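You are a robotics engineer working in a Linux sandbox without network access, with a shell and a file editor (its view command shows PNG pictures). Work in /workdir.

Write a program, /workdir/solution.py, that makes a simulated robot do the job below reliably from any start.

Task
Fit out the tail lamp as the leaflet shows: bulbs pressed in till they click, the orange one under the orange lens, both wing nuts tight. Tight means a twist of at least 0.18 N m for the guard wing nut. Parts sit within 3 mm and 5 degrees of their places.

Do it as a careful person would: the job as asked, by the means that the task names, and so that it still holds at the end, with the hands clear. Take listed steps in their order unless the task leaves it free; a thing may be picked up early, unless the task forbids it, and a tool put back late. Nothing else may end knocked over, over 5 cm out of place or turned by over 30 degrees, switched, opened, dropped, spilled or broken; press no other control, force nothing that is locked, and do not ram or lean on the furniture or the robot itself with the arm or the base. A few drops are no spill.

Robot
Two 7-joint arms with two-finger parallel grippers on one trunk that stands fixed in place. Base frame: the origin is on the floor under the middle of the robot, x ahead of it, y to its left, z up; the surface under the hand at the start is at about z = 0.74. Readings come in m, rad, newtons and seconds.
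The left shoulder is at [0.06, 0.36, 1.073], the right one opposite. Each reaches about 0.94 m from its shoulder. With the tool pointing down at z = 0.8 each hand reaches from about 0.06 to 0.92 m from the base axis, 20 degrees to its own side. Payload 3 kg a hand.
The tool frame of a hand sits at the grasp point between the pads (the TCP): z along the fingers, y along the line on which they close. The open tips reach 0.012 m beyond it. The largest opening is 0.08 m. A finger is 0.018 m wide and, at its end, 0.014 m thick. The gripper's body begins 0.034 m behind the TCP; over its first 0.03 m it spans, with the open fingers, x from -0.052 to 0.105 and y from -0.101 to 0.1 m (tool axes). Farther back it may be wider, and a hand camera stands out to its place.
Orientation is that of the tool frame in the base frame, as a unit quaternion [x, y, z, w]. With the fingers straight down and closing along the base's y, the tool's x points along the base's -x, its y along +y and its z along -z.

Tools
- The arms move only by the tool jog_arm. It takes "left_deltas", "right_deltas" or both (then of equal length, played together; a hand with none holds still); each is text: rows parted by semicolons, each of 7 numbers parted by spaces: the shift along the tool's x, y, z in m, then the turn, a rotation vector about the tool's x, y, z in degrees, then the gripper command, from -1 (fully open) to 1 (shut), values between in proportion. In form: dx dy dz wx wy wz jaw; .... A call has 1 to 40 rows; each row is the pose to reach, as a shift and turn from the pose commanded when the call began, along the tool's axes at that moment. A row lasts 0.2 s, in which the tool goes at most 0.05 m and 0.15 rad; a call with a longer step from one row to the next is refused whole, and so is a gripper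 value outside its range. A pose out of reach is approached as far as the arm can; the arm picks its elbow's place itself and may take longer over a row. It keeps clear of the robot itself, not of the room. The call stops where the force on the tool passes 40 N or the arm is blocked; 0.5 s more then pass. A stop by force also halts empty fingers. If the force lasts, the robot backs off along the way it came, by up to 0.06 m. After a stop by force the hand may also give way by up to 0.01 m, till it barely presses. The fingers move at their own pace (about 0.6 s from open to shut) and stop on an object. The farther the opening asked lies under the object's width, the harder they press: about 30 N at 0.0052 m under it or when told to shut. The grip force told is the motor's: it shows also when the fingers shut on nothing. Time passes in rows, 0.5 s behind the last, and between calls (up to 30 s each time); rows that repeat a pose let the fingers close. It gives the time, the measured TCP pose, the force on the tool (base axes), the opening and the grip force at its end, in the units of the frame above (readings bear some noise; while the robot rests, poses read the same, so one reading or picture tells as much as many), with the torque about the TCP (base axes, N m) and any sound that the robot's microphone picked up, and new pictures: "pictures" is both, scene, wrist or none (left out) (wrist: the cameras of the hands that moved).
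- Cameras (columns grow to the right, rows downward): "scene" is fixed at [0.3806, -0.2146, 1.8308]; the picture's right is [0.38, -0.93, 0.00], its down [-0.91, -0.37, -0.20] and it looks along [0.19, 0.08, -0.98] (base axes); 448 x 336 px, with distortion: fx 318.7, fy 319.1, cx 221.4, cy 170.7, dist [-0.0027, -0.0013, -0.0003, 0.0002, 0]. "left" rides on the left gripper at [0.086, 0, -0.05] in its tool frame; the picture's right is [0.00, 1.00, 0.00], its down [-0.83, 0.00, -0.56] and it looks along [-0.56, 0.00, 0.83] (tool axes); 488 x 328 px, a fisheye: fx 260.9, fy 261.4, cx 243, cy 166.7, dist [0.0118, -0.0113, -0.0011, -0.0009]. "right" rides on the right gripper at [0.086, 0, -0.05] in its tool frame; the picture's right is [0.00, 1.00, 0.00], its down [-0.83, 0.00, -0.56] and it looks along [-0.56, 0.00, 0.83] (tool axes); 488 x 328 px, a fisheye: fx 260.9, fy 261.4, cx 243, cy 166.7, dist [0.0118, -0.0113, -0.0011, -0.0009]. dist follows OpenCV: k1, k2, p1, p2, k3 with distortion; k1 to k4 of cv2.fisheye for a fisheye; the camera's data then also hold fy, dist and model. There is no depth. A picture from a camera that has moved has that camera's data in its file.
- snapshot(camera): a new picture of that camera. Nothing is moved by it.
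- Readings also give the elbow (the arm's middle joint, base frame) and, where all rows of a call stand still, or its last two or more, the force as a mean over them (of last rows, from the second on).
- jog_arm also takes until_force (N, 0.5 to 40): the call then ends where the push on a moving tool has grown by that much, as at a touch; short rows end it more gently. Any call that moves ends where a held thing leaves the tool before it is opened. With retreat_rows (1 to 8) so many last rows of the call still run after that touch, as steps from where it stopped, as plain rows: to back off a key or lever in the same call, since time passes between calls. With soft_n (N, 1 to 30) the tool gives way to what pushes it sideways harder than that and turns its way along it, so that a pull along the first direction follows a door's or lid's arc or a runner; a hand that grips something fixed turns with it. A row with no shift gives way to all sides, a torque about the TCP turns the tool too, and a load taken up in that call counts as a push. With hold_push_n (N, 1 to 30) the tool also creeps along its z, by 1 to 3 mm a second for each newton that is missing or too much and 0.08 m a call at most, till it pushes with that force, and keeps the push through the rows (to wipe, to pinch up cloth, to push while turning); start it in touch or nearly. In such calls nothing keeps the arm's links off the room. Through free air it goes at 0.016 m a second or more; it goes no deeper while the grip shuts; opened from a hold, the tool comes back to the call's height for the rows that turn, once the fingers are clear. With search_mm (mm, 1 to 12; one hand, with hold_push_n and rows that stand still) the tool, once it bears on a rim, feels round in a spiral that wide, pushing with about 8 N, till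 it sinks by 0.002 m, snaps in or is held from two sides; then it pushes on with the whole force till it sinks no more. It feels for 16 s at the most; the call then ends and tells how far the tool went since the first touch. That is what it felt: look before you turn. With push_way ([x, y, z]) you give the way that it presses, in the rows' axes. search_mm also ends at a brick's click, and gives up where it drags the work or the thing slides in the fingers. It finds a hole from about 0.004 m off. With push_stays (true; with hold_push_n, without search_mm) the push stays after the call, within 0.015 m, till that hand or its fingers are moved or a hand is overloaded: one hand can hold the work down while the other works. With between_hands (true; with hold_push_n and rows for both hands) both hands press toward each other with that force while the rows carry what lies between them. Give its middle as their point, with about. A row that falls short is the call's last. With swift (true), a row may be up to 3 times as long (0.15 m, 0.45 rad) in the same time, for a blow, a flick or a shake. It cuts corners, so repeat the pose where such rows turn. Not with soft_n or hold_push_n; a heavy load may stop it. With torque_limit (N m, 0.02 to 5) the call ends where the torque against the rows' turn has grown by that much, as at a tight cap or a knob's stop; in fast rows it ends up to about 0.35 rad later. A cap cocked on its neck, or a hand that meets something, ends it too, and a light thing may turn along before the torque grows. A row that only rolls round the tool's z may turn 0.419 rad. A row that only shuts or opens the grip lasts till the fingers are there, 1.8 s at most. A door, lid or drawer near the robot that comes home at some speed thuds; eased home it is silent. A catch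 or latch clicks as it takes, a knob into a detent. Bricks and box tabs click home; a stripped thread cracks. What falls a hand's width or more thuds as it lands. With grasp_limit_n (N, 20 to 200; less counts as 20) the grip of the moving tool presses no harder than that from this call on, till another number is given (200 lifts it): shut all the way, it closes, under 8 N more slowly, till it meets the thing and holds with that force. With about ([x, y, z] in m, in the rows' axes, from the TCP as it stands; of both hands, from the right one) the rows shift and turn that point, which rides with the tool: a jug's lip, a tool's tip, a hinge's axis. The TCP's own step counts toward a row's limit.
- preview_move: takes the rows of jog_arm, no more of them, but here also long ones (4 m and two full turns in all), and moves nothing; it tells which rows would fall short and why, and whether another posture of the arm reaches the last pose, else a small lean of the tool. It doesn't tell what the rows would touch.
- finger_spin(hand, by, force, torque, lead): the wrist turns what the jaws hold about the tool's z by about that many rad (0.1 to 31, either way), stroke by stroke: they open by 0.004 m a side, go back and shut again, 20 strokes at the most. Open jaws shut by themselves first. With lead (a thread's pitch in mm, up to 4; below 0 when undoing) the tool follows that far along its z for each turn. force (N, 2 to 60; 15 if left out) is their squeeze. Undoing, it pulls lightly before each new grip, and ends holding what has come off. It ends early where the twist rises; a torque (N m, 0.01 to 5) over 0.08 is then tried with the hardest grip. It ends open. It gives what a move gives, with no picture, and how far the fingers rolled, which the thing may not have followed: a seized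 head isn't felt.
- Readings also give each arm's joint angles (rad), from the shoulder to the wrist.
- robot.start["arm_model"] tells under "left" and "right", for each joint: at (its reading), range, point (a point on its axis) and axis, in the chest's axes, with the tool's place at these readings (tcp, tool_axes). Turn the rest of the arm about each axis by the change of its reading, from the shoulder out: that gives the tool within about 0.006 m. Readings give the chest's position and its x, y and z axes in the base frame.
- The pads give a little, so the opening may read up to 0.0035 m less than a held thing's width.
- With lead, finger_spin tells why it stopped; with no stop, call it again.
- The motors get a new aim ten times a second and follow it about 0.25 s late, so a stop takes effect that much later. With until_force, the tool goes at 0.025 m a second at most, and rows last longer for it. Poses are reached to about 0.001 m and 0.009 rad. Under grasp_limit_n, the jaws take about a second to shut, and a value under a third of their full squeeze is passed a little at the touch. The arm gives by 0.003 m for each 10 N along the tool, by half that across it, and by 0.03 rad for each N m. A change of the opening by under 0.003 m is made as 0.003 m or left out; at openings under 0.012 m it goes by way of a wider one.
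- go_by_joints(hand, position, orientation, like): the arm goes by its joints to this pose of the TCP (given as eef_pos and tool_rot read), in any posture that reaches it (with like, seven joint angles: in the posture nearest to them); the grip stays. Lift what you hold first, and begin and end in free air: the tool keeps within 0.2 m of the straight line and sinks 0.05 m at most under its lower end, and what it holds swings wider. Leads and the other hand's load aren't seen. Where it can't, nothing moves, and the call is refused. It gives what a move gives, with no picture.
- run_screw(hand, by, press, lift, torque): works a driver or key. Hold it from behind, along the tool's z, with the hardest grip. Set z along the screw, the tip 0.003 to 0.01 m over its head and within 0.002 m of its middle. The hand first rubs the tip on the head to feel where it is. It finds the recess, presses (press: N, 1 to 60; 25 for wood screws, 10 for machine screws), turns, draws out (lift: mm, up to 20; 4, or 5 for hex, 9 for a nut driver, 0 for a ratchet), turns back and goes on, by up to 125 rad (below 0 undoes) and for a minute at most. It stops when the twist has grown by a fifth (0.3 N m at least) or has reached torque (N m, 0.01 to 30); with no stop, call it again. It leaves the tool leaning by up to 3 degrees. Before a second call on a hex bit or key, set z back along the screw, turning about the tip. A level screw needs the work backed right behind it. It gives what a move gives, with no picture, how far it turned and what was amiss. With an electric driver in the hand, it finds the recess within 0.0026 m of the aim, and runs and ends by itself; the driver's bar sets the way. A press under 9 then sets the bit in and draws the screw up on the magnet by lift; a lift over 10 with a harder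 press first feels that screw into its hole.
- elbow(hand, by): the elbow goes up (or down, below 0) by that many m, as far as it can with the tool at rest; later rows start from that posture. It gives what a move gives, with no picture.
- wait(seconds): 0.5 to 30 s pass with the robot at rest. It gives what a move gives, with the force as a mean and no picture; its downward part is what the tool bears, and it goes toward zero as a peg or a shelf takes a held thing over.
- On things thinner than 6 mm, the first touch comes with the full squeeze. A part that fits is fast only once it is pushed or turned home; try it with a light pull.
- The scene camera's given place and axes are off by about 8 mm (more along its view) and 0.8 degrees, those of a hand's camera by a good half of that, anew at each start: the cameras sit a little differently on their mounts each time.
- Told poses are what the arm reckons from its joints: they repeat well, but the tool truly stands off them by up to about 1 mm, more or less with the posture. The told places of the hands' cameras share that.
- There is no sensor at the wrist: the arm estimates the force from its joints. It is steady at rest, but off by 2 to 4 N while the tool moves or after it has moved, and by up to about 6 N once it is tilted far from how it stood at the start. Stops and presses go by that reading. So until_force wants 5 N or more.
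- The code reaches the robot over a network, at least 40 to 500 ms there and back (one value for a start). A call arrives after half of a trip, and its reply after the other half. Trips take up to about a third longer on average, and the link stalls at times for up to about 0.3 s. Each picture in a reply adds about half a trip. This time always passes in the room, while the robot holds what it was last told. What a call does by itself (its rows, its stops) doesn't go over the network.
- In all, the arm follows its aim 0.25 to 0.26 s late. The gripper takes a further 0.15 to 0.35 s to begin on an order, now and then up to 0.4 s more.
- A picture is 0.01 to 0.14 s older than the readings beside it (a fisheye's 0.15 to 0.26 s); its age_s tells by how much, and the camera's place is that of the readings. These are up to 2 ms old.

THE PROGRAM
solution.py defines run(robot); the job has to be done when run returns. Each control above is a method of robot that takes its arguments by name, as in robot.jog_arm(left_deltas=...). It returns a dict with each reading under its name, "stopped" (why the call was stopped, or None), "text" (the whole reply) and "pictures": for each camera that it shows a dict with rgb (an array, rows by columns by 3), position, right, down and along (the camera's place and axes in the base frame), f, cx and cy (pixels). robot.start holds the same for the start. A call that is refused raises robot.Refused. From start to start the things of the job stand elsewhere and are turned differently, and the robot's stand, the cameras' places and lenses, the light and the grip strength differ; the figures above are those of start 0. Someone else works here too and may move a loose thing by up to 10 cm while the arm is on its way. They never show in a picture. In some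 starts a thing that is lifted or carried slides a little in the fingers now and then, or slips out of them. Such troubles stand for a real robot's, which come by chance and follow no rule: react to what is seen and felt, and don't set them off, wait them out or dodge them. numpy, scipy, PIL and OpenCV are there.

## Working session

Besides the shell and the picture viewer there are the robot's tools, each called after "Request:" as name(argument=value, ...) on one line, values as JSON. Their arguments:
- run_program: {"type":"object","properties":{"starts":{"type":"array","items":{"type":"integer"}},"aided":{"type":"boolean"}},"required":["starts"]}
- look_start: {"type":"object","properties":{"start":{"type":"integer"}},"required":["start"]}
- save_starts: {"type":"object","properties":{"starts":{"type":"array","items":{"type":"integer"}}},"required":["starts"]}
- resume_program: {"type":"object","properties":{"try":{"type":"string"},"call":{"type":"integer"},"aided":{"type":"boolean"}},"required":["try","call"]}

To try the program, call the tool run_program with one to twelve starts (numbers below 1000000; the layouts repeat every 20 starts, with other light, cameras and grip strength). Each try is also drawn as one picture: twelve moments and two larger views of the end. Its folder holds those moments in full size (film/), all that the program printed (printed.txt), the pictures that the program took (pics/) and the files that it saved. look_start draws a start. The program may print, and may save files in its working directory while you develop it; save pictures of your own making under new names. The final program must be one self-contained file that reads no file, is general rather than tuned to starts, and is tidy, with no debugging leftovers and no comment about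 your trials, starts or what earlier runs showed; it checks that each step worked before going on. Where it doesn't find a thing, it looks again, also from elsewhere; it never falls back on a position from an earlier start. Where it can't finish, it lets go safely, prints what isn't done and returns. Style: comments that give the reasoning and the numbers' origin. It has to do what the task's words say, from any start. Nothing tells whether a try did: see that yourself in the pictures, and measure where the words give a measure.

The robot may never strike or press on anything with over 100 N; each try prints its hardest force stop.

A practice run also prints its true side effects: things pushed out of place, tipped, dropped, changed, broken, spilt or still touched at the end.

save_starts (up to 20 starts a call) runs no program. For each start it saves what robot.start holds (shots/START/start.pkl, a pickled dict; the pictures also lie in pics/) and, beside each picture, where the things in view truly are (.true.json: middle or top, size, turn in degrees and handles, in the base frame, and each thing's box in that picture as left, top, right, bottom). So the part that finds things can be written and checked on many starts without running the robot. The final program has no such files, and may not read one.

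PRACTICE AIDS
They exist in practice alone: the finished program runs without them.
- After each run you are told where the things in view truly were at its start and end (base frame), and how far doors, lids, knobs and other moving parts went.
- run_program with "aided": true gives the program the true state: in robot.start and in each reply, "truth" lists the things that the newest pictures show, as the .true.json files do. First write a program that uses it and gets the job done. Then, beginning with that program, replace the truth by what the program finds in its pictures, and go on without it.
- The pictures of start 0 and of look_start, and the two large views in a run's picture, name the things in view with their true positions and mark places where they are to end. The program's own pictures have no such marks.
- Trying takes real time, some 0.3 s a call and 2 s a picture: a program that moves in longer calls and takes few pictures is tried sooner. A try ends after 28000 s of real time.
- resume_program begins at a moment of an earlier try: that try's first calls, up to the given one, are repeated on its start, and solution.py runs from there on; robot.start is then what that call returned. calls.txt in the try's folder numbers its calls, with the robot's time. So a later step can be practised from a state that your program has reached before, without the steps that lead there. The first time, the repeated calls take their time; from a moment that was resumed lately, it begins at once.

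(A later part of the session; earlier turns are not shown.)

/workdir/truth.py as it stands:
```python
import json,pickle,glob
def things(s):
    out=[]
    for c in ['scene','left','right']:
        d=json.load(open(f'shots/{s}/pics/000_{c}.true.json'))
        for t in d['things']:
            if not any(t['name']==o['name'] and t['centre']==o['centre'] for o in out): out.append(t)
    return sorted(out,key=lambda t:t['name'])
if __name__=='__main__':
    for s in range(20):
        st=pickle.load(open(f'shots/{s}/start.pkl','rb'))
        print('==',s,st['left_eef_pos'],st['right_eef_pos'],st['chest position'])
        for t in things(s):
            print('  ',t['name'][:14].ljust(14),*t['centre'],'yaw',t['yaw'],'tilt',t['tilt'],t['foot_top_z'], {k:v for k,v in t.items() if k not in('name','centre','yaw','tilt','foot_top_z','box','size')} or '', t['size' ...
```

View /workdir/v/all0.png

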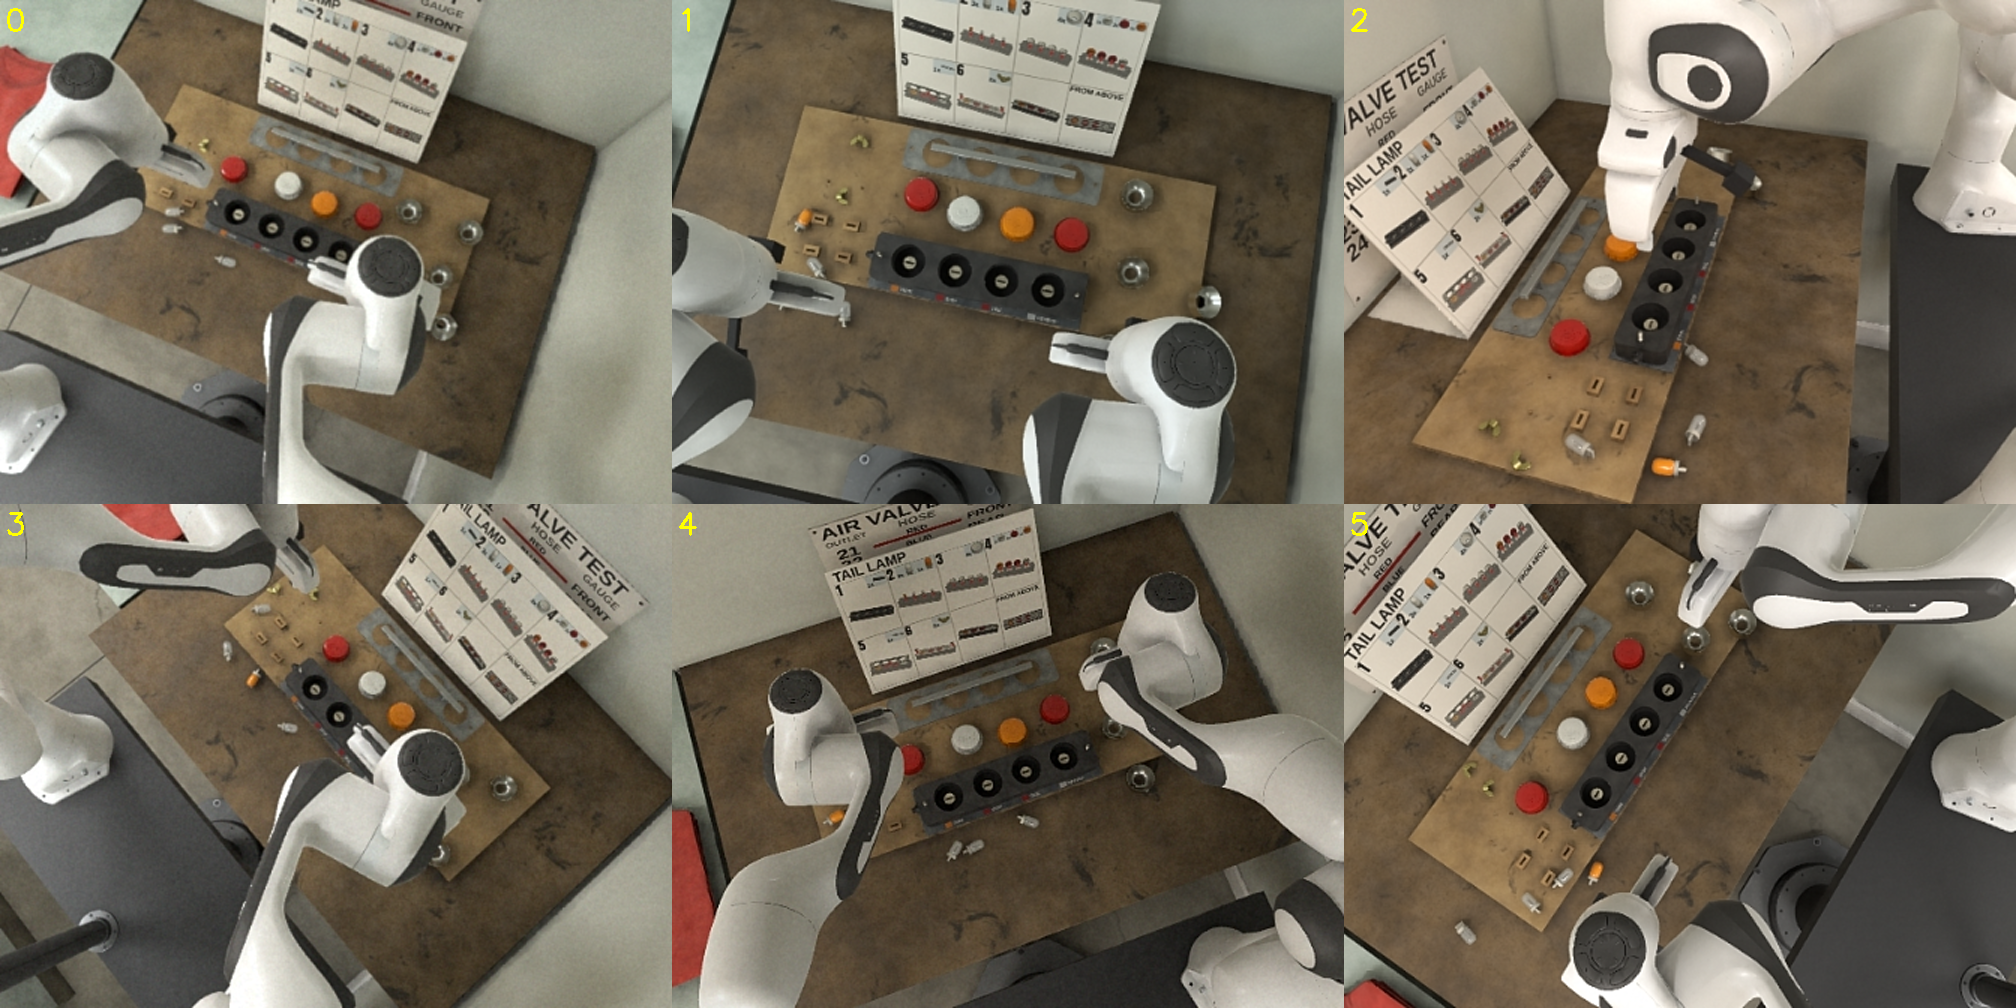

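```bash
cd /workdir; python3 - <<'E'
from truth import things
import collections
for s in range(20):
    T=things(s)
    h=[t for t in T if 'hous' in t['name']][0]
    hx,hy=h['centre'][:2]
    print('==',s,len(T),'H',h['centre'],h['yaw'])
    for key in ['bulb','nut','bowl','lens','lamp guard']:
        print('    ',key,' | '.join(f"{t['name'][0]} {1000*(t['centre'][0]-hx):.0f} {1000*(t['centre'][1]-hy):.0f} {1000*t['centre'][2]:.0f}"+(f" t{t['tilt']}" if t['tilt'] not in (0,90) else '') +(f" y{t['yaw']:.0f}" if key=='lamp guard' else '') for t in T if key in t['name']))
E
```

```text
== 0 16 H [0.599, -0.024, 0.782] -90.0
     bulb c -103 110 750 | c -42 263 762 | c -80 256 750 | o 25 426 750
     nut g 87 293 759 | g 133 273 759
     bowl r 41 -354 763 | r -56 -397 761 t24 | r 160 -238 763 | r 165 -383 763
     lens o 104 -52 767 | r 104 179 767 | r 116 -156 767 | w 116 44 767
     lamp guard l 221 -6 771 y-90
== 1 16 H [0.599, -0.074, 0.782] -90.0
     bulb c -102 330 750 | c -108 218 750 | c -38 285 762 | o 41 333 762
     nut g 102 275 759 | g 213 269 759
     bowl r -74 -259 758 t15 | r 43 -411 762 t25 | r 68 -275 763 | r 211 -259 763
     lens o 116 -56 767 | r 135 130 767 | r 116 -156 767 | w 116 44 767
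     lamp guard l 221 -6 771 y-90
== 2 16 H [0.549, 0.026, 0.782] -90.0
     bulb c 34 343 762 | c -75 141 750 | c -108 269 750 | o -88 333 750
     nut g 105 384 759 | g 166 348 759
     bowl r -71 -321 758 t17 | r 9 -414 761 t23 | r 117 -284 763 | r 166 -396 763
     lens o 116 -56 767 | r 123 172 767 | r 128 -158 767 | w 116 44 767
     lamp guard l 221 -6 771 y-90
== 3 16 H [0.549, -0.024, 0.782] -90.0
     bulb c -100 99 750 | c 38 361 762 | c -89 336 750 | o -83 243 750
     nut g 95 379 759 | g 158 308 759
     bowl r -4 -256 763 | r -35 -338 763 | r 119 -239 763 | r 176 -330 763
     lens o 116 -56 767 | r 109 166 767 | r 116 -156 767 | w 116 44 767
     lamp guard l 221 -6 771 y-90
== 4 16 H [0.549, -0.074, 0.782] -90.0
     bulb c -99 146 750 | c -90 -18 750 | c -104 106 750 | o 48 357 762
     nut g 178 384 759 | g 209 254 759
     bowl r -87 -271 751 | r 35 -261 763 | r 205 -305 763 | r 88 -392 763
     lens o 97 -53 767 | r 115 173 767 | r 116 -156 767 | w 116 44 767
     lamp guard l 221 -6 771 y-90
== 5 16 H [0.649, -0.024, 0.782] -90.0
     bulb c -10 359 762 | c -32 290 762 | c 65 474 750 | o -76 249 750
     nut g 192 226 759 | g 246 218 759
     bowl r 16 -255 763 | r -45 -340 763 | r 168 -274 763 | r 85 -387 763
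     lens o 116 -56 767 | r 109 195 767 | r 116 -156 767 | w 116 44 767
     lamp guard l 221 -6 771 y-90
== 6 16 H [0.599, 0.026, 0.782] -90.0
     bulb c 20 266 762 | c -96 174 750 | c -13 359 762 | o -106 323 750
     nut g 91 253 759 | g 91 340 759
     bowl r -35 -263 763 | r -29 -368 763 | r 185 -318 763 | r 71 -334 763
     lens o 116 -56 767 | r 116 144 767 | r 116 -156 767 | w 116 44 767
     lamp guard l 221 -6 771 y-90
== 7 16 H [0.599, 0.026, 0.782] -90.0
     bulb c -150 321 750 | c -84 235 750 | c 43 361 762 | o -51 300 762 t89
     nut g 168 339 759 | g 128 289 759
     bowl r -94 -388 751 | r -5 -370 763 | r 223 -246 763 | r 176 -365 763
     lens o 116 -56 767 | r 115 157 767 | r 116 -156 767 | w 116 44 767
     lamp guard l 221 -6 771 y-90
== 8 16 H [0.599, 0.026, 0.782] -90.0
     bulb c -3 363 762 | c -87 -57 750 | c -99 313 750 | o 54 332 762
     nut g 187 244 759 | g 110 286 759
     bowl r -97 -349 751 | r 3 -362 763 | r 131 -247 763 | r 115 -391 763
     lens o 116 -56 767 | r 116 144 767 | r 116 -156 767 | w 116 44 767
     lamp guard l 221 -6 771 y-90
== 9 16 H [0.599, -0.074, 0.782] -90.0
     bulb c -101 233 750 | c 22 294 762 | c -106 282 750 | o 32 370 762
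     nut g 177 402 750 t70 | g 114 347 759
     bowl r -4 -256 763 | r -89 -283 751 | r 134 -251 763 | r 60 -366 763
     lens o 116 -56 767 | r 116 144 767 | r 116 -156 767 | w 116 44 767
     lamp guard l 221 -6 771 y-90
== 10 16 H [0.599, -0.024, 0.782] -90.0
     bulb c 36 342 762 | c -64 336 757 t123 | c -70 250 750 | o 54 218 762
     nut g 186 232 759 | g 79 372 759
     bowl r -106 -262 751 | r -4 -380 763 | r 230 -251 763 | r 149 -354 763
     lens o 116 -56 767 | r 106 158 767 | r 112 -144 767 | w 126 58 767
     lamp guard l 221 -6 771 y-90
== 11 16 H [0.599, -0.024, 0.782] -90.0
     bulb c -83 249 750 | c 16 382 762 t91 | c -92 301 750 | o -34 366 762
     nut g 216 285 759 | g 91 296 759
     bowl r -95 -378 751 | r -1 -395 763 | r 166 -289 763 | r 86 -344 763
     lens o 108 -40 767 | r 121 182 767 | r 116 -156 767 | w 116 44 767
     lamp guard l 221 -6 771 y-90
== 12 16 H [0.649, -0.074, 0.782] -90.0
     bulb c -88 102 750 | c -81 343 750 | c -63 291 757 t122 | o -70 389 756 t67
     nut g 89 287 759 | g 223 300 759
     bowl r -53 -264 763 | r -75 -404 758 t15 | r 152 -411 762 t26 | r 197 -266 763
     lens o 116 -56 767 | r 116 144 767 | r 116 -156 767 | w 116 44 767
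     lamp guard l 221 -6 771 y-90
== 13 16 H [0.649, 0.026, 0.782] -90.0
     bulb c -150 207 750 | c -90 359 750 | c 36 381 762 | o -83 101 750
     nut g 196 345 759 | g 233 288 759
     bowl r 51 -260 763 | r -51 -368 763 | r 180 -289 763 | r 119 -385 763
     lens o 116 -56 767 | r 116 144 767 | r 116 -156 767 | w 116 44 767
     lamp guard l 221 -6 771 y-90
== 14 16 H [0.549, -0.024, 0.782] -90.0
     bulb c -78 386 750 | c 11 312 762 | c -20 363 762 | o -81 4 750
     nut g 72 362 759 | g 92 296 759
     bowl r -70 -260 758 t17 | r -81 -374 757 t13 | r 70 -379 763 | r 202 -256 763
     lens o 116 -56 767 | r 116 144 767 | r 116 -156 767 | w 116 44 767
     lamp guard l 221 -6 771 y-90
== 15 16 H [0.549, -0.024, 0.782] -90.0
     bulb c -64 287 757 t122 | c 14 227 762 | c 38 268 762 | o -87 244 750
     nut g 160 379 759 | g 153 327 759
     bowl r -96 -306 751 | r 6 -382 763 | r 228 -259 763 | r 107 -346 763
     lens o 116 -56 767 | r 126 173 767 | r 116 -156 767 | w 116 44 767
     lamp guard l 221 -6 771 y-90
== 16 16 H [0.549, -0.024, 0.782] -90.0
     bulb c -14 353 762 | c 25 258 762 | c -71 265 750 | o -91 189 750
     nut g 69 403 749 t82 | g 236 280 759
     bowl r -30 -256 763 | r -71 -397 758 t17 | r 86 -256 763 | r 121 -346 763
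     lens o 116 -56 767 | r 116 144 767 | r 116 -156 767 | w 116 44 767
     lamp guard l 221 -6 771 y-90
== 17 16 H [0.649, -0.024, 0.782] -90.0
     bulb c 17 296 762 | c -113 257 750 | c 18 340 762 | o -19 333 762
     nut g 104 297 759 | g 69 394 758
     bowl r -88 -272 751 | r 50 -411 762 t26 | r 199 -309 763 | r 85 -311 763
     lens o 116 -56 767 | r 116 144 767 | r 116 -156 767 | w 116 44 767
     lamp guard l 221 -6 771 y-90
== 18 16 H [0.549, -0.025, 0.782] -90.0
     bulb c -50 307 762 | c -22 274 762 | c 19 357 762 | o -89 11 750
     nut g 180 286 759 | g 226 232 759
     bowl r -4 -255 763 | r -7 -383 763 | r 112 -268 763 | r 166 -388 763
     lens o 116 -55 767 | r 116 145 767 | r 116 -155 767 | w 116 45 767
     lamp guard l 221 -5 771 y-90
== 19 16 H [0.549, -0.124, 0.782] -90.0
     bulb c -95 314 750 | c 42 387 762 t91 | c -96 184 750 | o 21 237 762
     nut g 186 259 759 | g 110 381 759
     bowl r -89 -338 751 | r -4 -344 763 | r 86 -256 763 | r 85 -371 763
     lens o 116 -56 767 | r 123 175 767 | r 108 -172 767 | w 116 44 767
     lamp guard l 221 -6 771 y-90
```

View /workdir/v/all1.png

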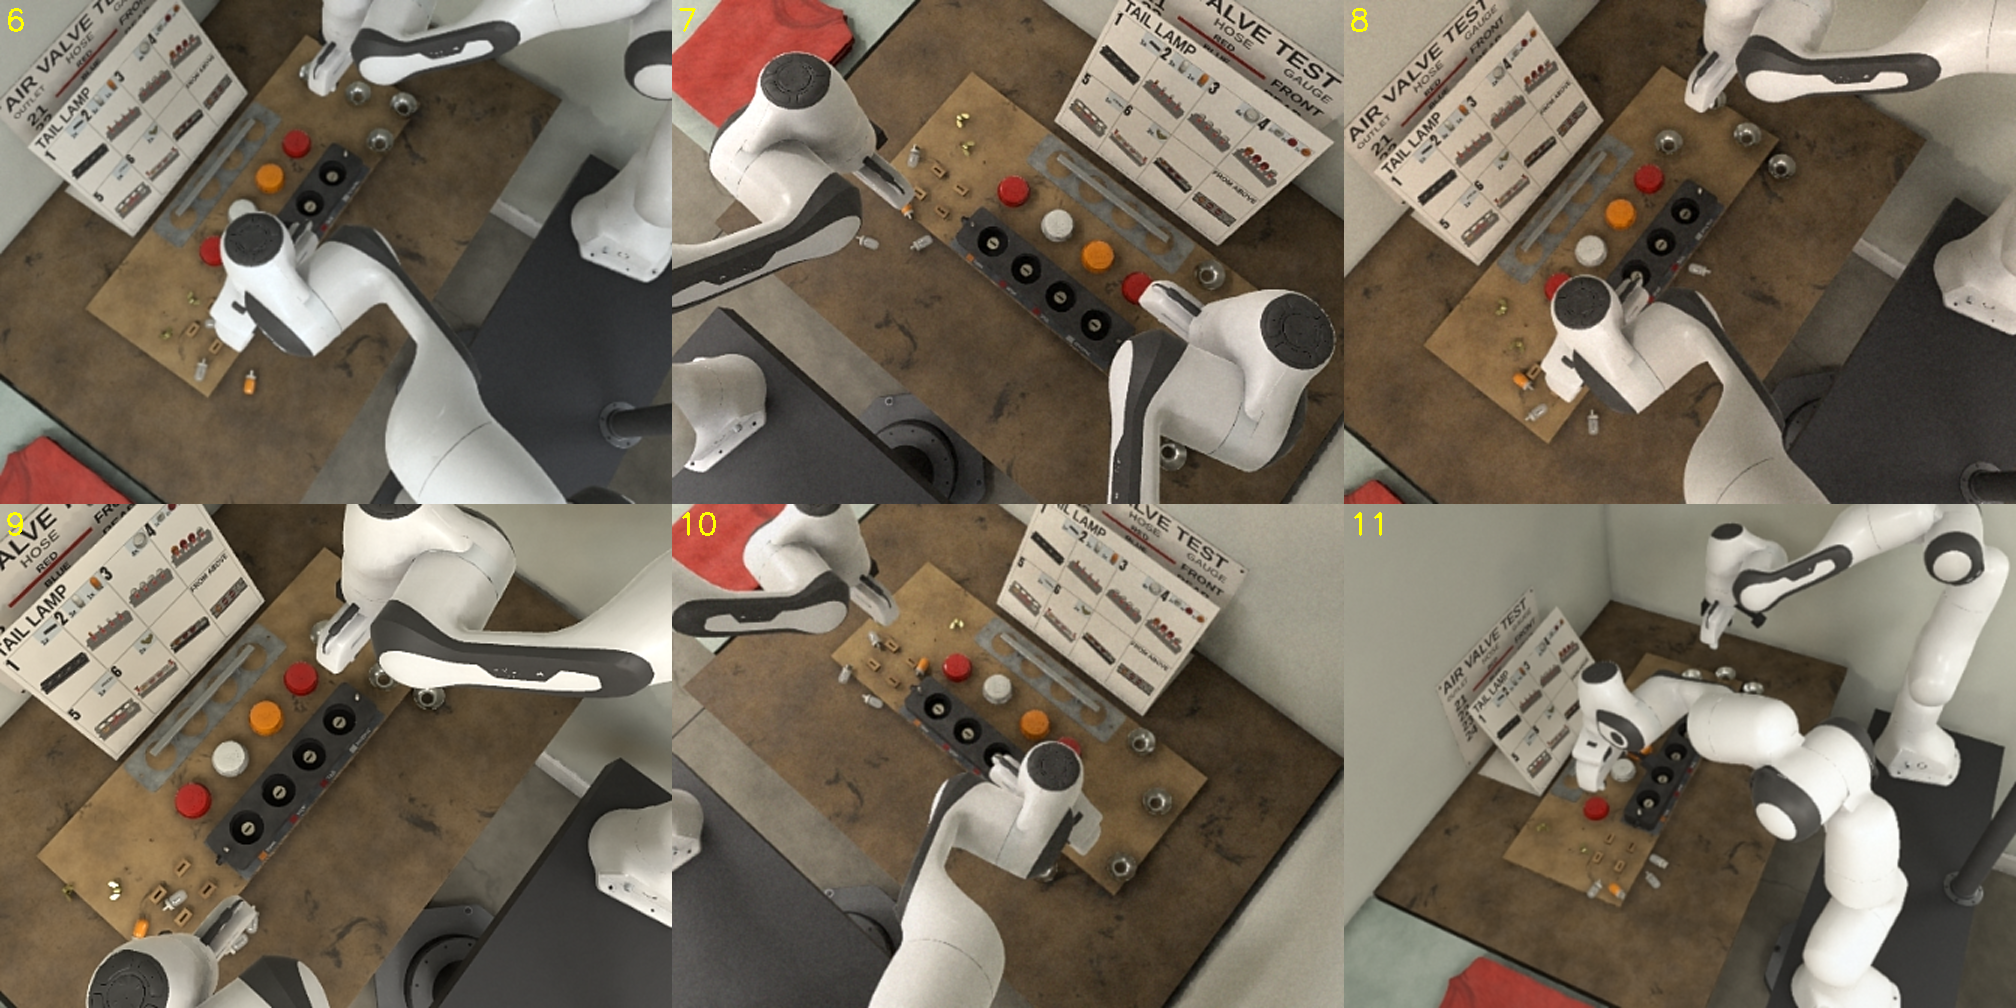

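```bash
cd /workdir; mkdir -p dev; cat > dev/base0.py <<'E'
import numpy as np, cv2, pickle, os
from scipy.spatial.transform import Rotation as Rot
DOWN=np.diag([-1.,1.,-1.])
def rz(d): return Rot.from_euler('z',d,degrees=True).as_matrix()
def ry(d): return Rot.from_euler('y',d,degrees=True).as_matrix()
def rx(d): return Rot.from_euler('x',d,degrees=True).as_matrix()
class Bot:
    def __init__(s,robot):
        s.r=robot; s.last=robot.start; s.jaw={'left':-1,'right':-1}; s.n=0
    def pose(s,h):
        return np.array(s.last[h+'_eef_pos']),Rot.from_quat(s.last[h+'_tool_rot']).as_matrix()
    def move(s,h,p,R,jaw=None,step=0.04,astep=0.13,hold=0,**kw):
        if jaw is not None: s.jaw[h]=jaw
        while True:
            p0,R0=s.pose(h)
            d=R0.T@(np.array(p)-p0); w=Rot.from_matrix(R0.T@R).as_rotvec()
            n=int(max(1,np.ceil(np.linalg.norm(d)/step),np.ceil(np.linalg.norm(w)/astep)))
            m=min(n,40-hold)
            fr=[(i+1)/n for i in range(m)]; fr+=[fr[-1]]*hold
            rows=';'.join(' '.join(f'{v:.5f}' for v in [*(d*f),*np.degrees(w*f),s.jaw[h]]) for f in fr)
            s.last=s.r.jog_arm(**{h+'_deltas':rows},**kw)
            if m==n or s.last['stopped']: break
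        if s.last['stopped']: print('stopped',s.last['stopped'])
        return s.last
    def snap(s,c,name=None):
        r=s.r.snapshot(camera=c); pic=r['pictures'][c]
        pickle.dump(dict(pic=pic,last={k:v for k,v in s.last.items() if k!='pictures'},truth=r.get('truth')),open(f'{name or s.n}.pkl','wb')); s.n+=1
        return pic
CAMP=np.array([0.086,0,-0.05]); CAMA=np.array([-0.5625,0,0.8268])
def view(target,dist,R):
    return np.array(target)-R@(CAMP+CAMA*dist),R
E
cat dev/base0.py > solution.py; cat >> solution.py <<'E'
def run(robot):
    b=Bot(robot)
    print(os.getcwd(), os.listdir('.'))
    print(robot.start.get('truth'))
    print([a for a in dir(robot) if not a.startswith('_')])
    h='left'
    b.move('right',[0.45,-0.45,1.05],DOWN)
    print(b.last['text'])
    # leaflet
    R=ry(-25)@DOWN
    for y in (0.08,-0.02,-0.12):
        b.move(h,*view([0.93,y,0.93],0.24,R)); b.snap(h)
    print(b.last['text'])
    for y in (-0.12,-0.02,0.08):
        b.move(h,*view([0.90,y,0.84],0.2,R)); b.snap(h)
    # camera straight down
    R=ry(34)@DOWN
    b.move(h,[0.55,0.1,1.0],R)
    b.move(h,*view([0.6,0.13,0.79],0.16,R)); b.snap(h)
    b.move(h,*view([0.6,0.0,0.79],0.16,R)); b.snap(h)
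    b.move(h,*view([0.54,0.235,0.76],0.14,R)); b.snap(h)
    b.move(h,*view([0.71,0.26,0.76],0.14,R)); b.snap(h)
    b.move(h,[0.6,0.26,0.9],DOWN)
    b.move(h,*view([0.71,0.26,0.76],0.125,DOWN)); b.snap(h)
    b.move(h,[0.6,0.2,0.92],DOWN)
    b.move(h,*view([0.71,0.1,0.78],0.17,DOWN)); b.snap(h)
    b.move(h,*view([0.6,0.16,0.79],0.15,DOWN)); b.snap(h)
    b.move(h,[0.5,0.35,1.0],DOWN)
    h='right'
    b.move(h,*view([0.6,-0.39,0.76],0.17,DOWN)); b.snap(h)
    b.move(h,*view([0.76,-0.24,0.76],0.17,DOWN)); b.snap(h)
    b.move(h,*view([0.68,-0.39,0.76],0.2,R)); b.snap(h)
    b.snap('scene')
E
```

```text
(no output)
```

Request:
run_program(starts=[0], aided=true)

```text
start 0: the program ran to its end; ended at 42 s after 38 calls; force stops 0; side effects: none; picture: runs/003_start0/film.png
truly, at the start (base frame, m): lamp guard middle [0.82, -0.03, 0.771], turned -90.0 degrees; reflector bowl middle [0.64, -0.378, 0.763], turned 157.0 degrees; orange lens middle [0.703, -0.076, 0.767], turned -7.0 degrees; reflector bowl middle [0.543, -0.421, 0.761], turned -39.0 degrees; red lens middle [0.703, 0.155, 0.767], turned 168.0 degrees; reflector bowl middle [0.759, -0.262, 0.763], turned 90.0 degrees; red lens middle [0.715, -0.18, 0.767], turned -90.0 degrees; reflector bowl middle [0.764, -0.407, 0.763], turned 115.0 degrees; white lens middle [0.715, 0.02, 0.767], turned -90.0 degrees; orange bulb middle [0.624, 0.402, 0.75], turned 88.0 degrees; clear bulb middle [0.496, 0.086, 0.75], turned -85.0 degrees; clear bulb middle [0.557, 0.239, 0.762], turned -154.0 degrees; clear bulb middle [0.519, 0.232, 0.75], turned 114.0 degrees; guard wing nut middle [0.686, 0.269, 0.759], turned 113.0 degrees; guard wing nut middle [0.732, 0.249, 0.759],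 turned 8.0 degrees; tail lamp housing middle [0.599, -0.024, 0.782], turned -90.0 degrees
truly, at the end (base frame, m): lamp guard middle [0.82, -0.03, 0.771], turned -90.0 degrees; reflector bowl middle [0.64, -0.378, 0.763], turned 157.0 degrees; orange lens middle [0.703, -0.076, 0.767], turned -7.0 degrees; reflector bowl middle [0.543, -0.421, 0.761], turned -39.0 degrees; red lens middle [0.703, 0.155, 0.767], turned 168.0 degrees; reflector bowl middle [0.759, -0.262, 0.763], turned 90.0 degrees; red lens middle [0.715, -0.18, 0.767], turned -90.0 degrees; reflector bowl middle [0.764, -0.407, 0.763], turned 115.0 degrees; white lens middle [0.715, 0.02, 0.767], turned -90.0 degrees; orange bulb middle [0.624, 0.402, 0.75], turned 88.0 degrees; clear bulb middle [0.496, 0.086, 0.75], turned -85.0 degrees; clear bulb middle [0.557, 0.239, 0.762], turned -154.0 degrees; clear bulb middle [0.519, 0.232, 0.75], turned 114.0 degrees; guard wing nut middle [0.686, 0.269, 0.759], turned 113.0 degrees; guard wing nut middle [0.732, 0.249, 0.759], turned 8.0 degrees; tail lamp job board middle [0.705, -0.03, 0.751], turned -90.0 degrees
'clear bulb', 'centre': [0.557, 0.239, 0.762], 'size': [0.02, 0.02, 0.046], 'yaw': -154.0, 'tilt': 90, 'foot_top_z': [0.749, 0.775]}, {'name': 'clear bulb', 'centre': [0.519, 0.232, 0.75], 'size': [0.02, 0.02, 0.046], 'yaw': 114.0, 'tilt': 90, 'foot_top_z': [0.74, 0.76]}, {'name': 'guard wing nut', 'centre': [0.686, 0.269, 0.759], 'size': [0.032, 0.014, 0.019], 'yaw': 113.0, 'tilt': 90, 'foot_top_z': [0.747, 0.77]}, {'name': 'guard wing nut', 'centre': [0.732, 0.249, 0.759], 'size': [0.032, 0.014, 0.019], 'yaw': 8.0, 'tilt': 90, 'foot_top_z': [0.747, 0.77]}, {'name': 'tail lamp housing', 'centre': [0.599, -0.024, 0.782], 'size': [0.401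, 0.104, 0.06], 'yaw': -90.0, 'tilt': 0, 'foot_top_z': [0.752, 0.812]}]
['Refused', 'start']
time: 1.8
left_eef_pos: [0.5746, 0.1702, 1.0427]
left_tool_rot: [0.0, 1.0, 0.0, 0.0]
left_contact_force: [0.1, 0.6, 0.0]
left_wrist_torque: [-0.03, 0.06, -0.03]
left_gripper_width: 0.08
left_finger_force: 0.0
left_joint angles: [0.23, 0.031, 0.124, 2.108, -0.005, 1.004, 0.358]
left_elbow: [0.1469, 0.3287, 1.386]
right_eef_pos: [0.4487, -0.45, 1.0503]
right_tool_rot: [-0.001, 1.0, 0.002, 0.001]
right_contact_force: [-1.4, 0.4, -0.3]
right_wrist_torque: [0.01, -0.15, 0.04]
right_gripper_width: 0.08
right_finger_force: 0.1
right_joint angles: [-0.061, -0.436, -0.162, 2.569, -0.077, 1.004, -0.168]
right_elbow: [0.0001, -0.3699, 1.394]
right joints allow a turn about the tool's z of: [3.142, -4.189]
chest position: [-0.0, 0.0001, 1.0731]
chest axes: [[1.0, 0.0, 0.0], [0.0, 1.0, -0.0002], [0.0, 0.0002, 1.0]]
time: 6.8
left_eef_pos: [0.8216, -0.0533, 1.0431]
left_tool_rot: [0.0, 0.976, -0.002, 0.216]
left_contact_force: [0.7, 0.7, -1.9]
left_wrist_torque: [0.04, 0.04, -0.16]
left_gripper_width: 0.08
left_finger_force: 0.0
left_joint angles: [0.538, 1.145, 0.002, 0.456, -0.236, 1.168, 0.592]
left_elbow: [0.3359, 0.1949, 1.1289]
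left hand out of reach, approached as far as the arm can: row 2 (row 2: the arm is stretched; short by 0.034 m and 0.0 rad)
right_eef_pos: [0.4492, -0.4507, 1.05]
right_tool_rot: [0.0, 1.0, 0.0, 0.001]
right_contact_force: [-2.2, 0.5, -0.1]
right_wrist_torque: [-0.04, -0.24, 0.02]
right_gripper_width: 0.08
right_finger_force: 0.1
right_joint angles: [-0.061, -0.435, -0.159, 2.569, -0.079, 1.002, -0.164]
right_elbow: [0.0002, -0.369, 1.394]
left joints allow a turn about the tool's z of: [4.189, -1.571]
chest position: [-0.0, -0.0002, 1.0731]
chest axes: [[1.0, -0.0001, 0.0], [0.0001, 1.0, 0.0001], [0.0, -0.0001, 1.0]]
```

```bash
cd /workdir; ls -R runs/003_start0 | head -90; head -c 600 runs/003_start0/printed.txt; cat runs/003_start0/calls.txt | cut -c1-200 | head -20
cat > mont.py <<'E'
import sys,cv2,numpy as np
def mont(files,out,scale=2,cols=2,rot=False):
    ims=[]
    for f in files:
        im=cv2.imread(f) if isinstance(f,str) else f
        if rot: im=im[::-1,::-1]
        im=cv2.resize(im,None,fx=scale,fy=scale,interpolation=cv2.INTER_CUBIC)
        if isinstance(f,str): cv2.putText(im,f.split('/')[-1],(5,20),0,0.6,(0,255,255),2)
        ims.append(im)
    H=max(i.shape[0] for i in ims);W=max(i.shape[1] for i in ims)
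    ims=[cv2.copyMakeBorder(i,0,H-i.shape[0],0,W-i.shape[1],0) for i in ims]
    while len(ims)%cols: ims.append(ims[0]*0)
    cv2.imwrite(out,np.vstack([np.hstack(ims[i:i+cols]) for i in range(0,len(ims),cols)]))
if __name__=='__main__':
    mont(sys.argv[4:],'v/m.png',float(sys.argv[1]),int(sys.argv[2]),sys.argv[3]=='r')
E
python3 mont.py 2 2 r $(ls runs/003_start0/pics/*left.png | sed -n 2,7p)
```

```text
runs/003_start0:
0.pkl
1.pkl
10.pkl
11.pkl
12.pkl
13.pkl
14.pkl
15.pkl
16.pkl
2.pkl
3.pkl
4.pkl
5.pkl
6.pkl
7.pkl
8.pkl
9.pkl
calls.txt
film
film.png
pics
printed.txt
solution.py

runs/003_start0/film:
00_0s.png
01_5s.png
02_11s.png
03_11s.png
04_17s.png
05_25s.png
06_30s.png
07_36s.png
08_42s.png
09_42s.png
10_42s.png
11_42s.png

runs/003_start0/pics:
000_left.json
000_left.png
000_right.json
000_right.png
000_scene.json
000_scene.png
003_left.json
003_left.png
006_left.json
006_left.png
008_left.json
008_left.png
010_left.json
010_left.png
012_left.json
012_left.png
015_left.json
015_left.png
018_left.json
018_left.png
021_left.json
021_left.png
023_left.json
023_left.png
025_left.json
025_left.png
029_left.json
029_left.png
033_left.json
033_left.png
035_left.json
035_left.png
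039_right.json
039_right.png
041_right.json
041_right.png
044_right.json
044_right.png
045_scene.json
045_scene.png
/workdir/runs/003_start0 ['.link', 'solution.py', 'printed.txt', 'pics']
[{'name': 'lamp guard', 'centre': [0.82, -0.03, 0.771], 'size': [0.376, 0.08, 0.038], 'yaw': -90.0, 'tilt': 0, 'foot_top_z': [0.752, 0.79]}, {'name': 'reflector bowl', 'centre': [0.64, -0.378, 0.763], 'size': [0.058, 0.058, 0.022], 'yaw': 157.0, 'tilt': 0, 'foot_top_z': [0.752, 0.774]}, {'name': 'orange lens', 'centre': [0.703, -0.076, 0.767], 'size': [0.066, 0.066, 0.031], 'yaw': -7.0, 'tilt': 0, 'foot_top_z': [0.752, 0.783]}, {'name': 'reflector bowl', 'centre': [0.543, -0.421, 0.761], 'size': [0.058, 0.058, 0.022], 'ya1 1.8 s jog_arm
2 3.9 s jog_arm
3 4.0 s snapshot
4 5.3 s jog_arm
5 5.4 s snapshot
6 6.8 s jog_arm
7 6.9 s snapshot
8 7.8 s jog_arm
9 8.0 s snapshot
10 9.5 s jog_arm
11 9.6 s snapshot
12 10.9 s jog_arm
13 11.1 s snapshot
14 13.4 s jog_arm
15 15.0 s jog_arm
16 15.2 s snapshot
17 16.9 s jog_arm
18 17.0 s snapshot
19 19.1 s jog_arm
20 19.3 s snapshot
```

View /workdir/v/m.png

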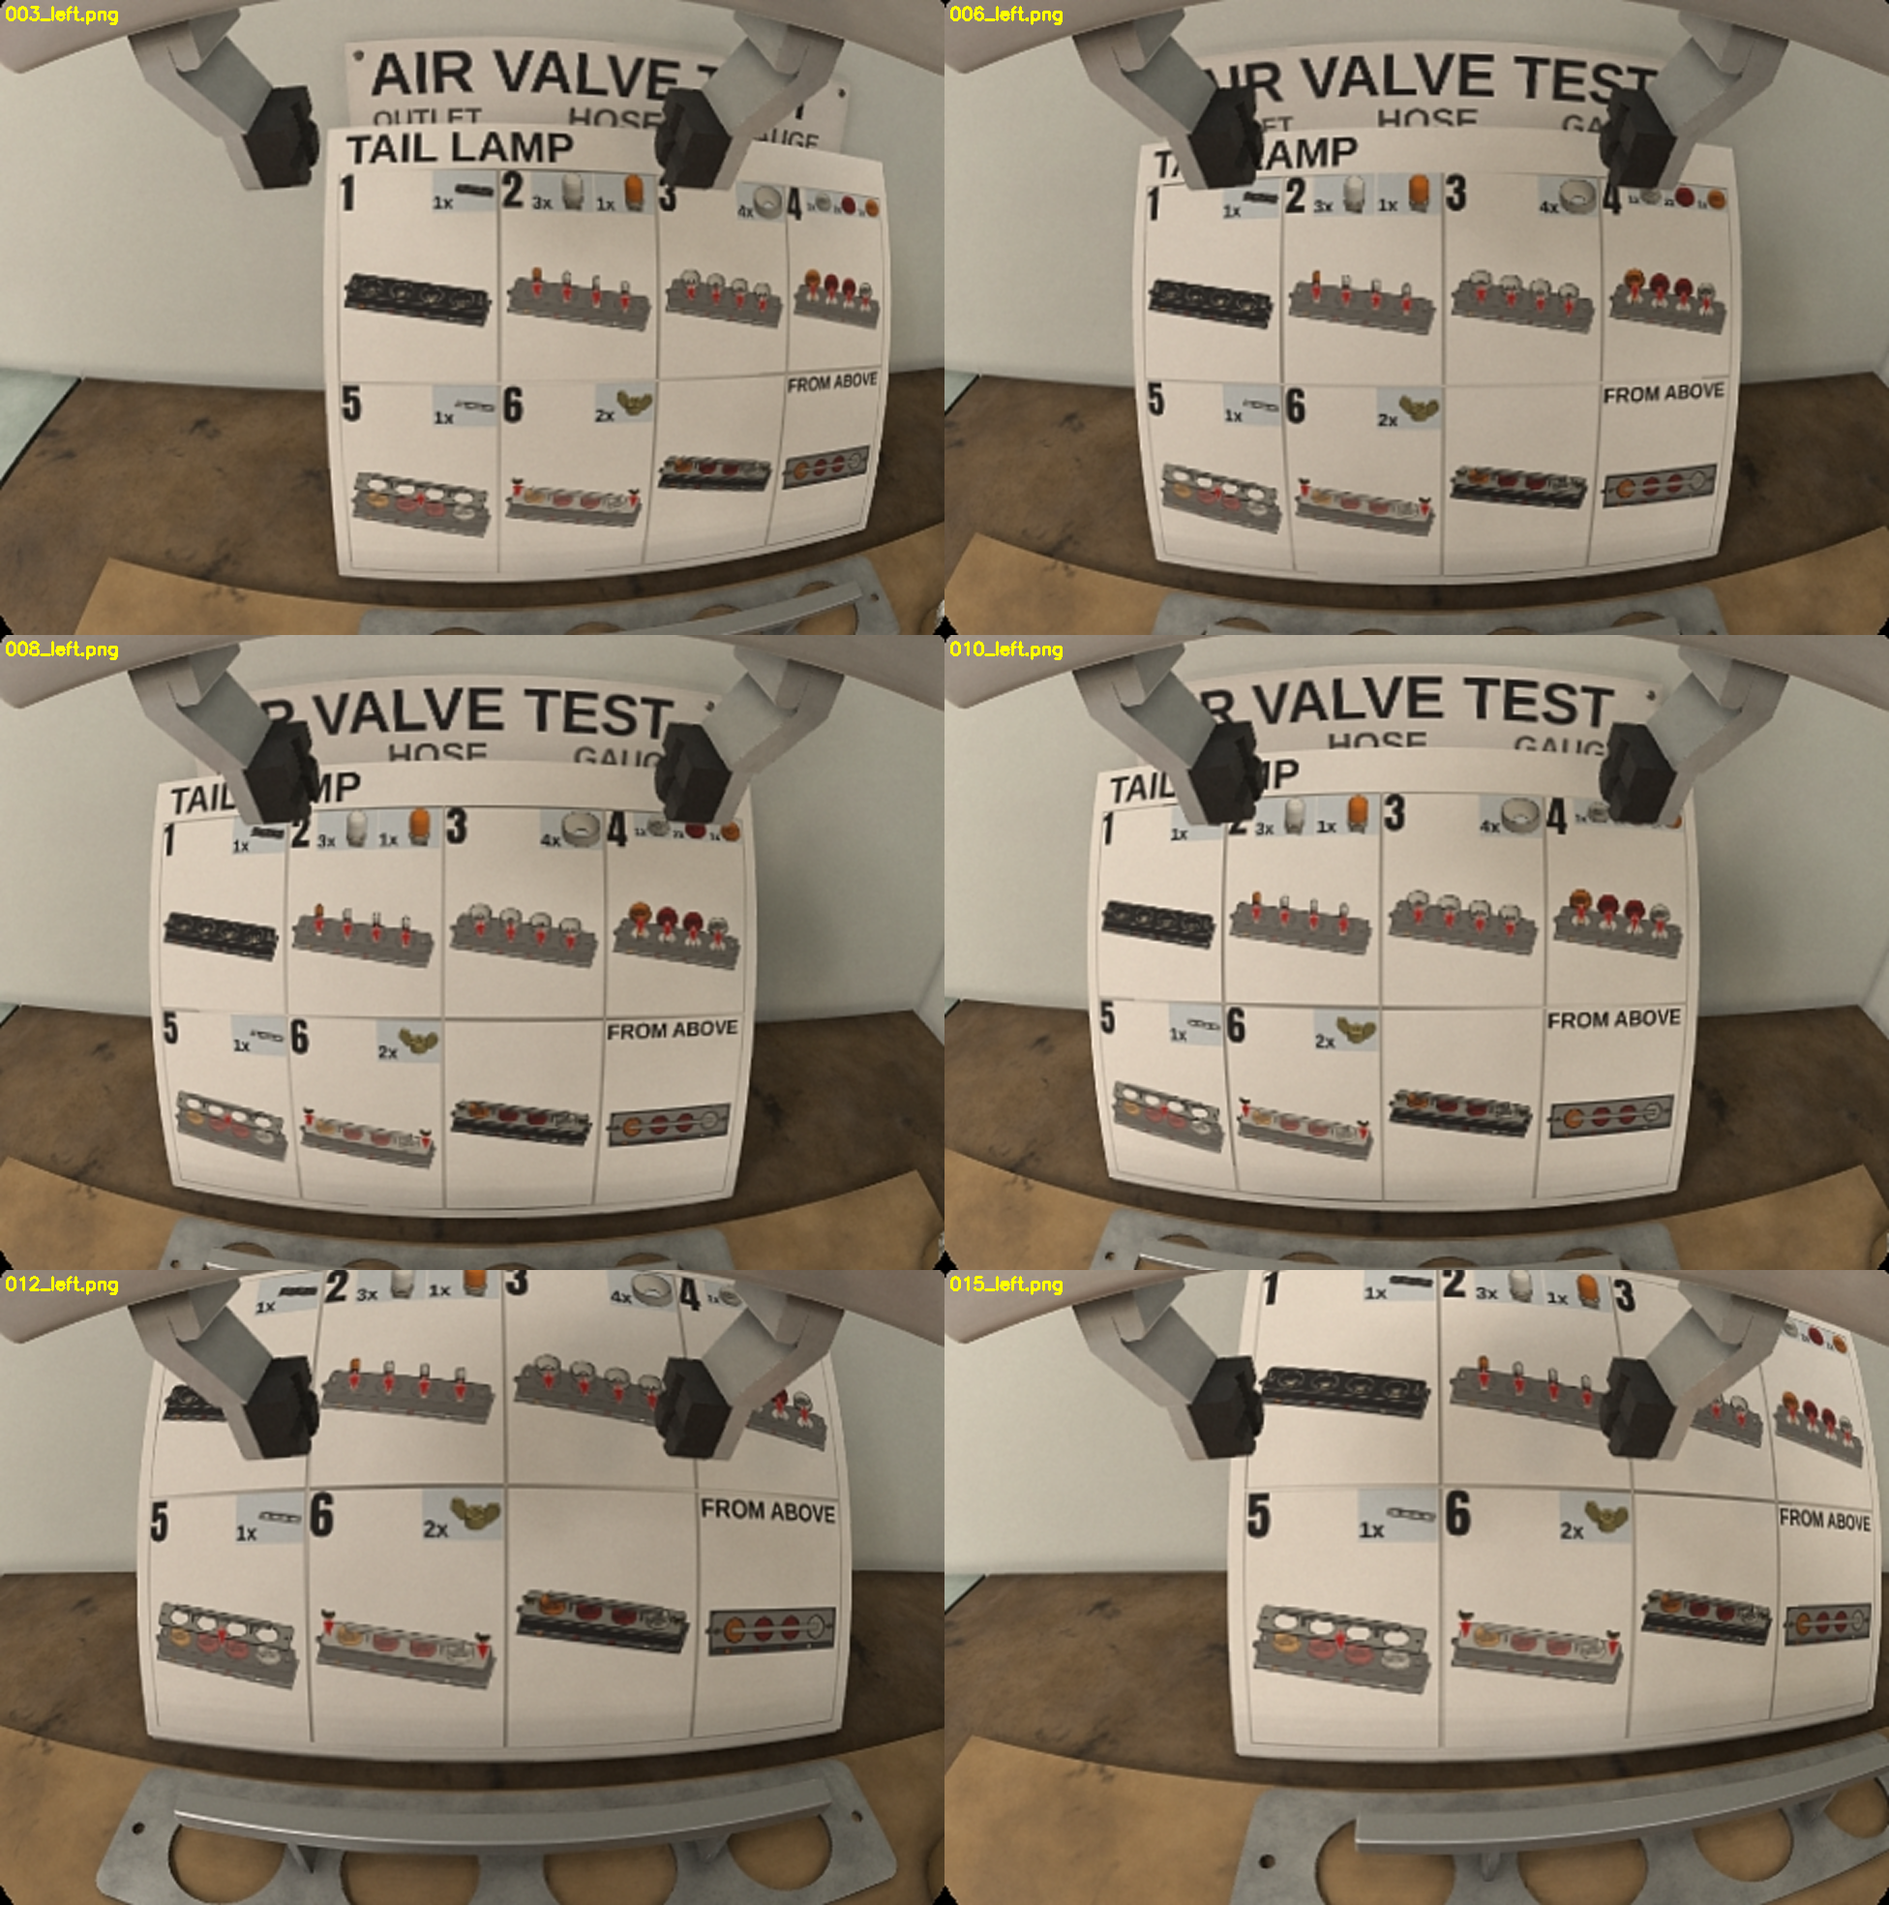

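```bash
cd /workdir; python3 mont.py 2 2 r $(ls runs/003_start0/pics/*left.png | sed -n 8,13p); cp v/m.png v/m1.png; python3 mont.py 2 2 r $(ls runs/003_start0/pics/*left.png | sed -n 14p) $(ls runs/003_start0/pics/*right.png | sed -n 2,4p)
```

```text
(no output)
```

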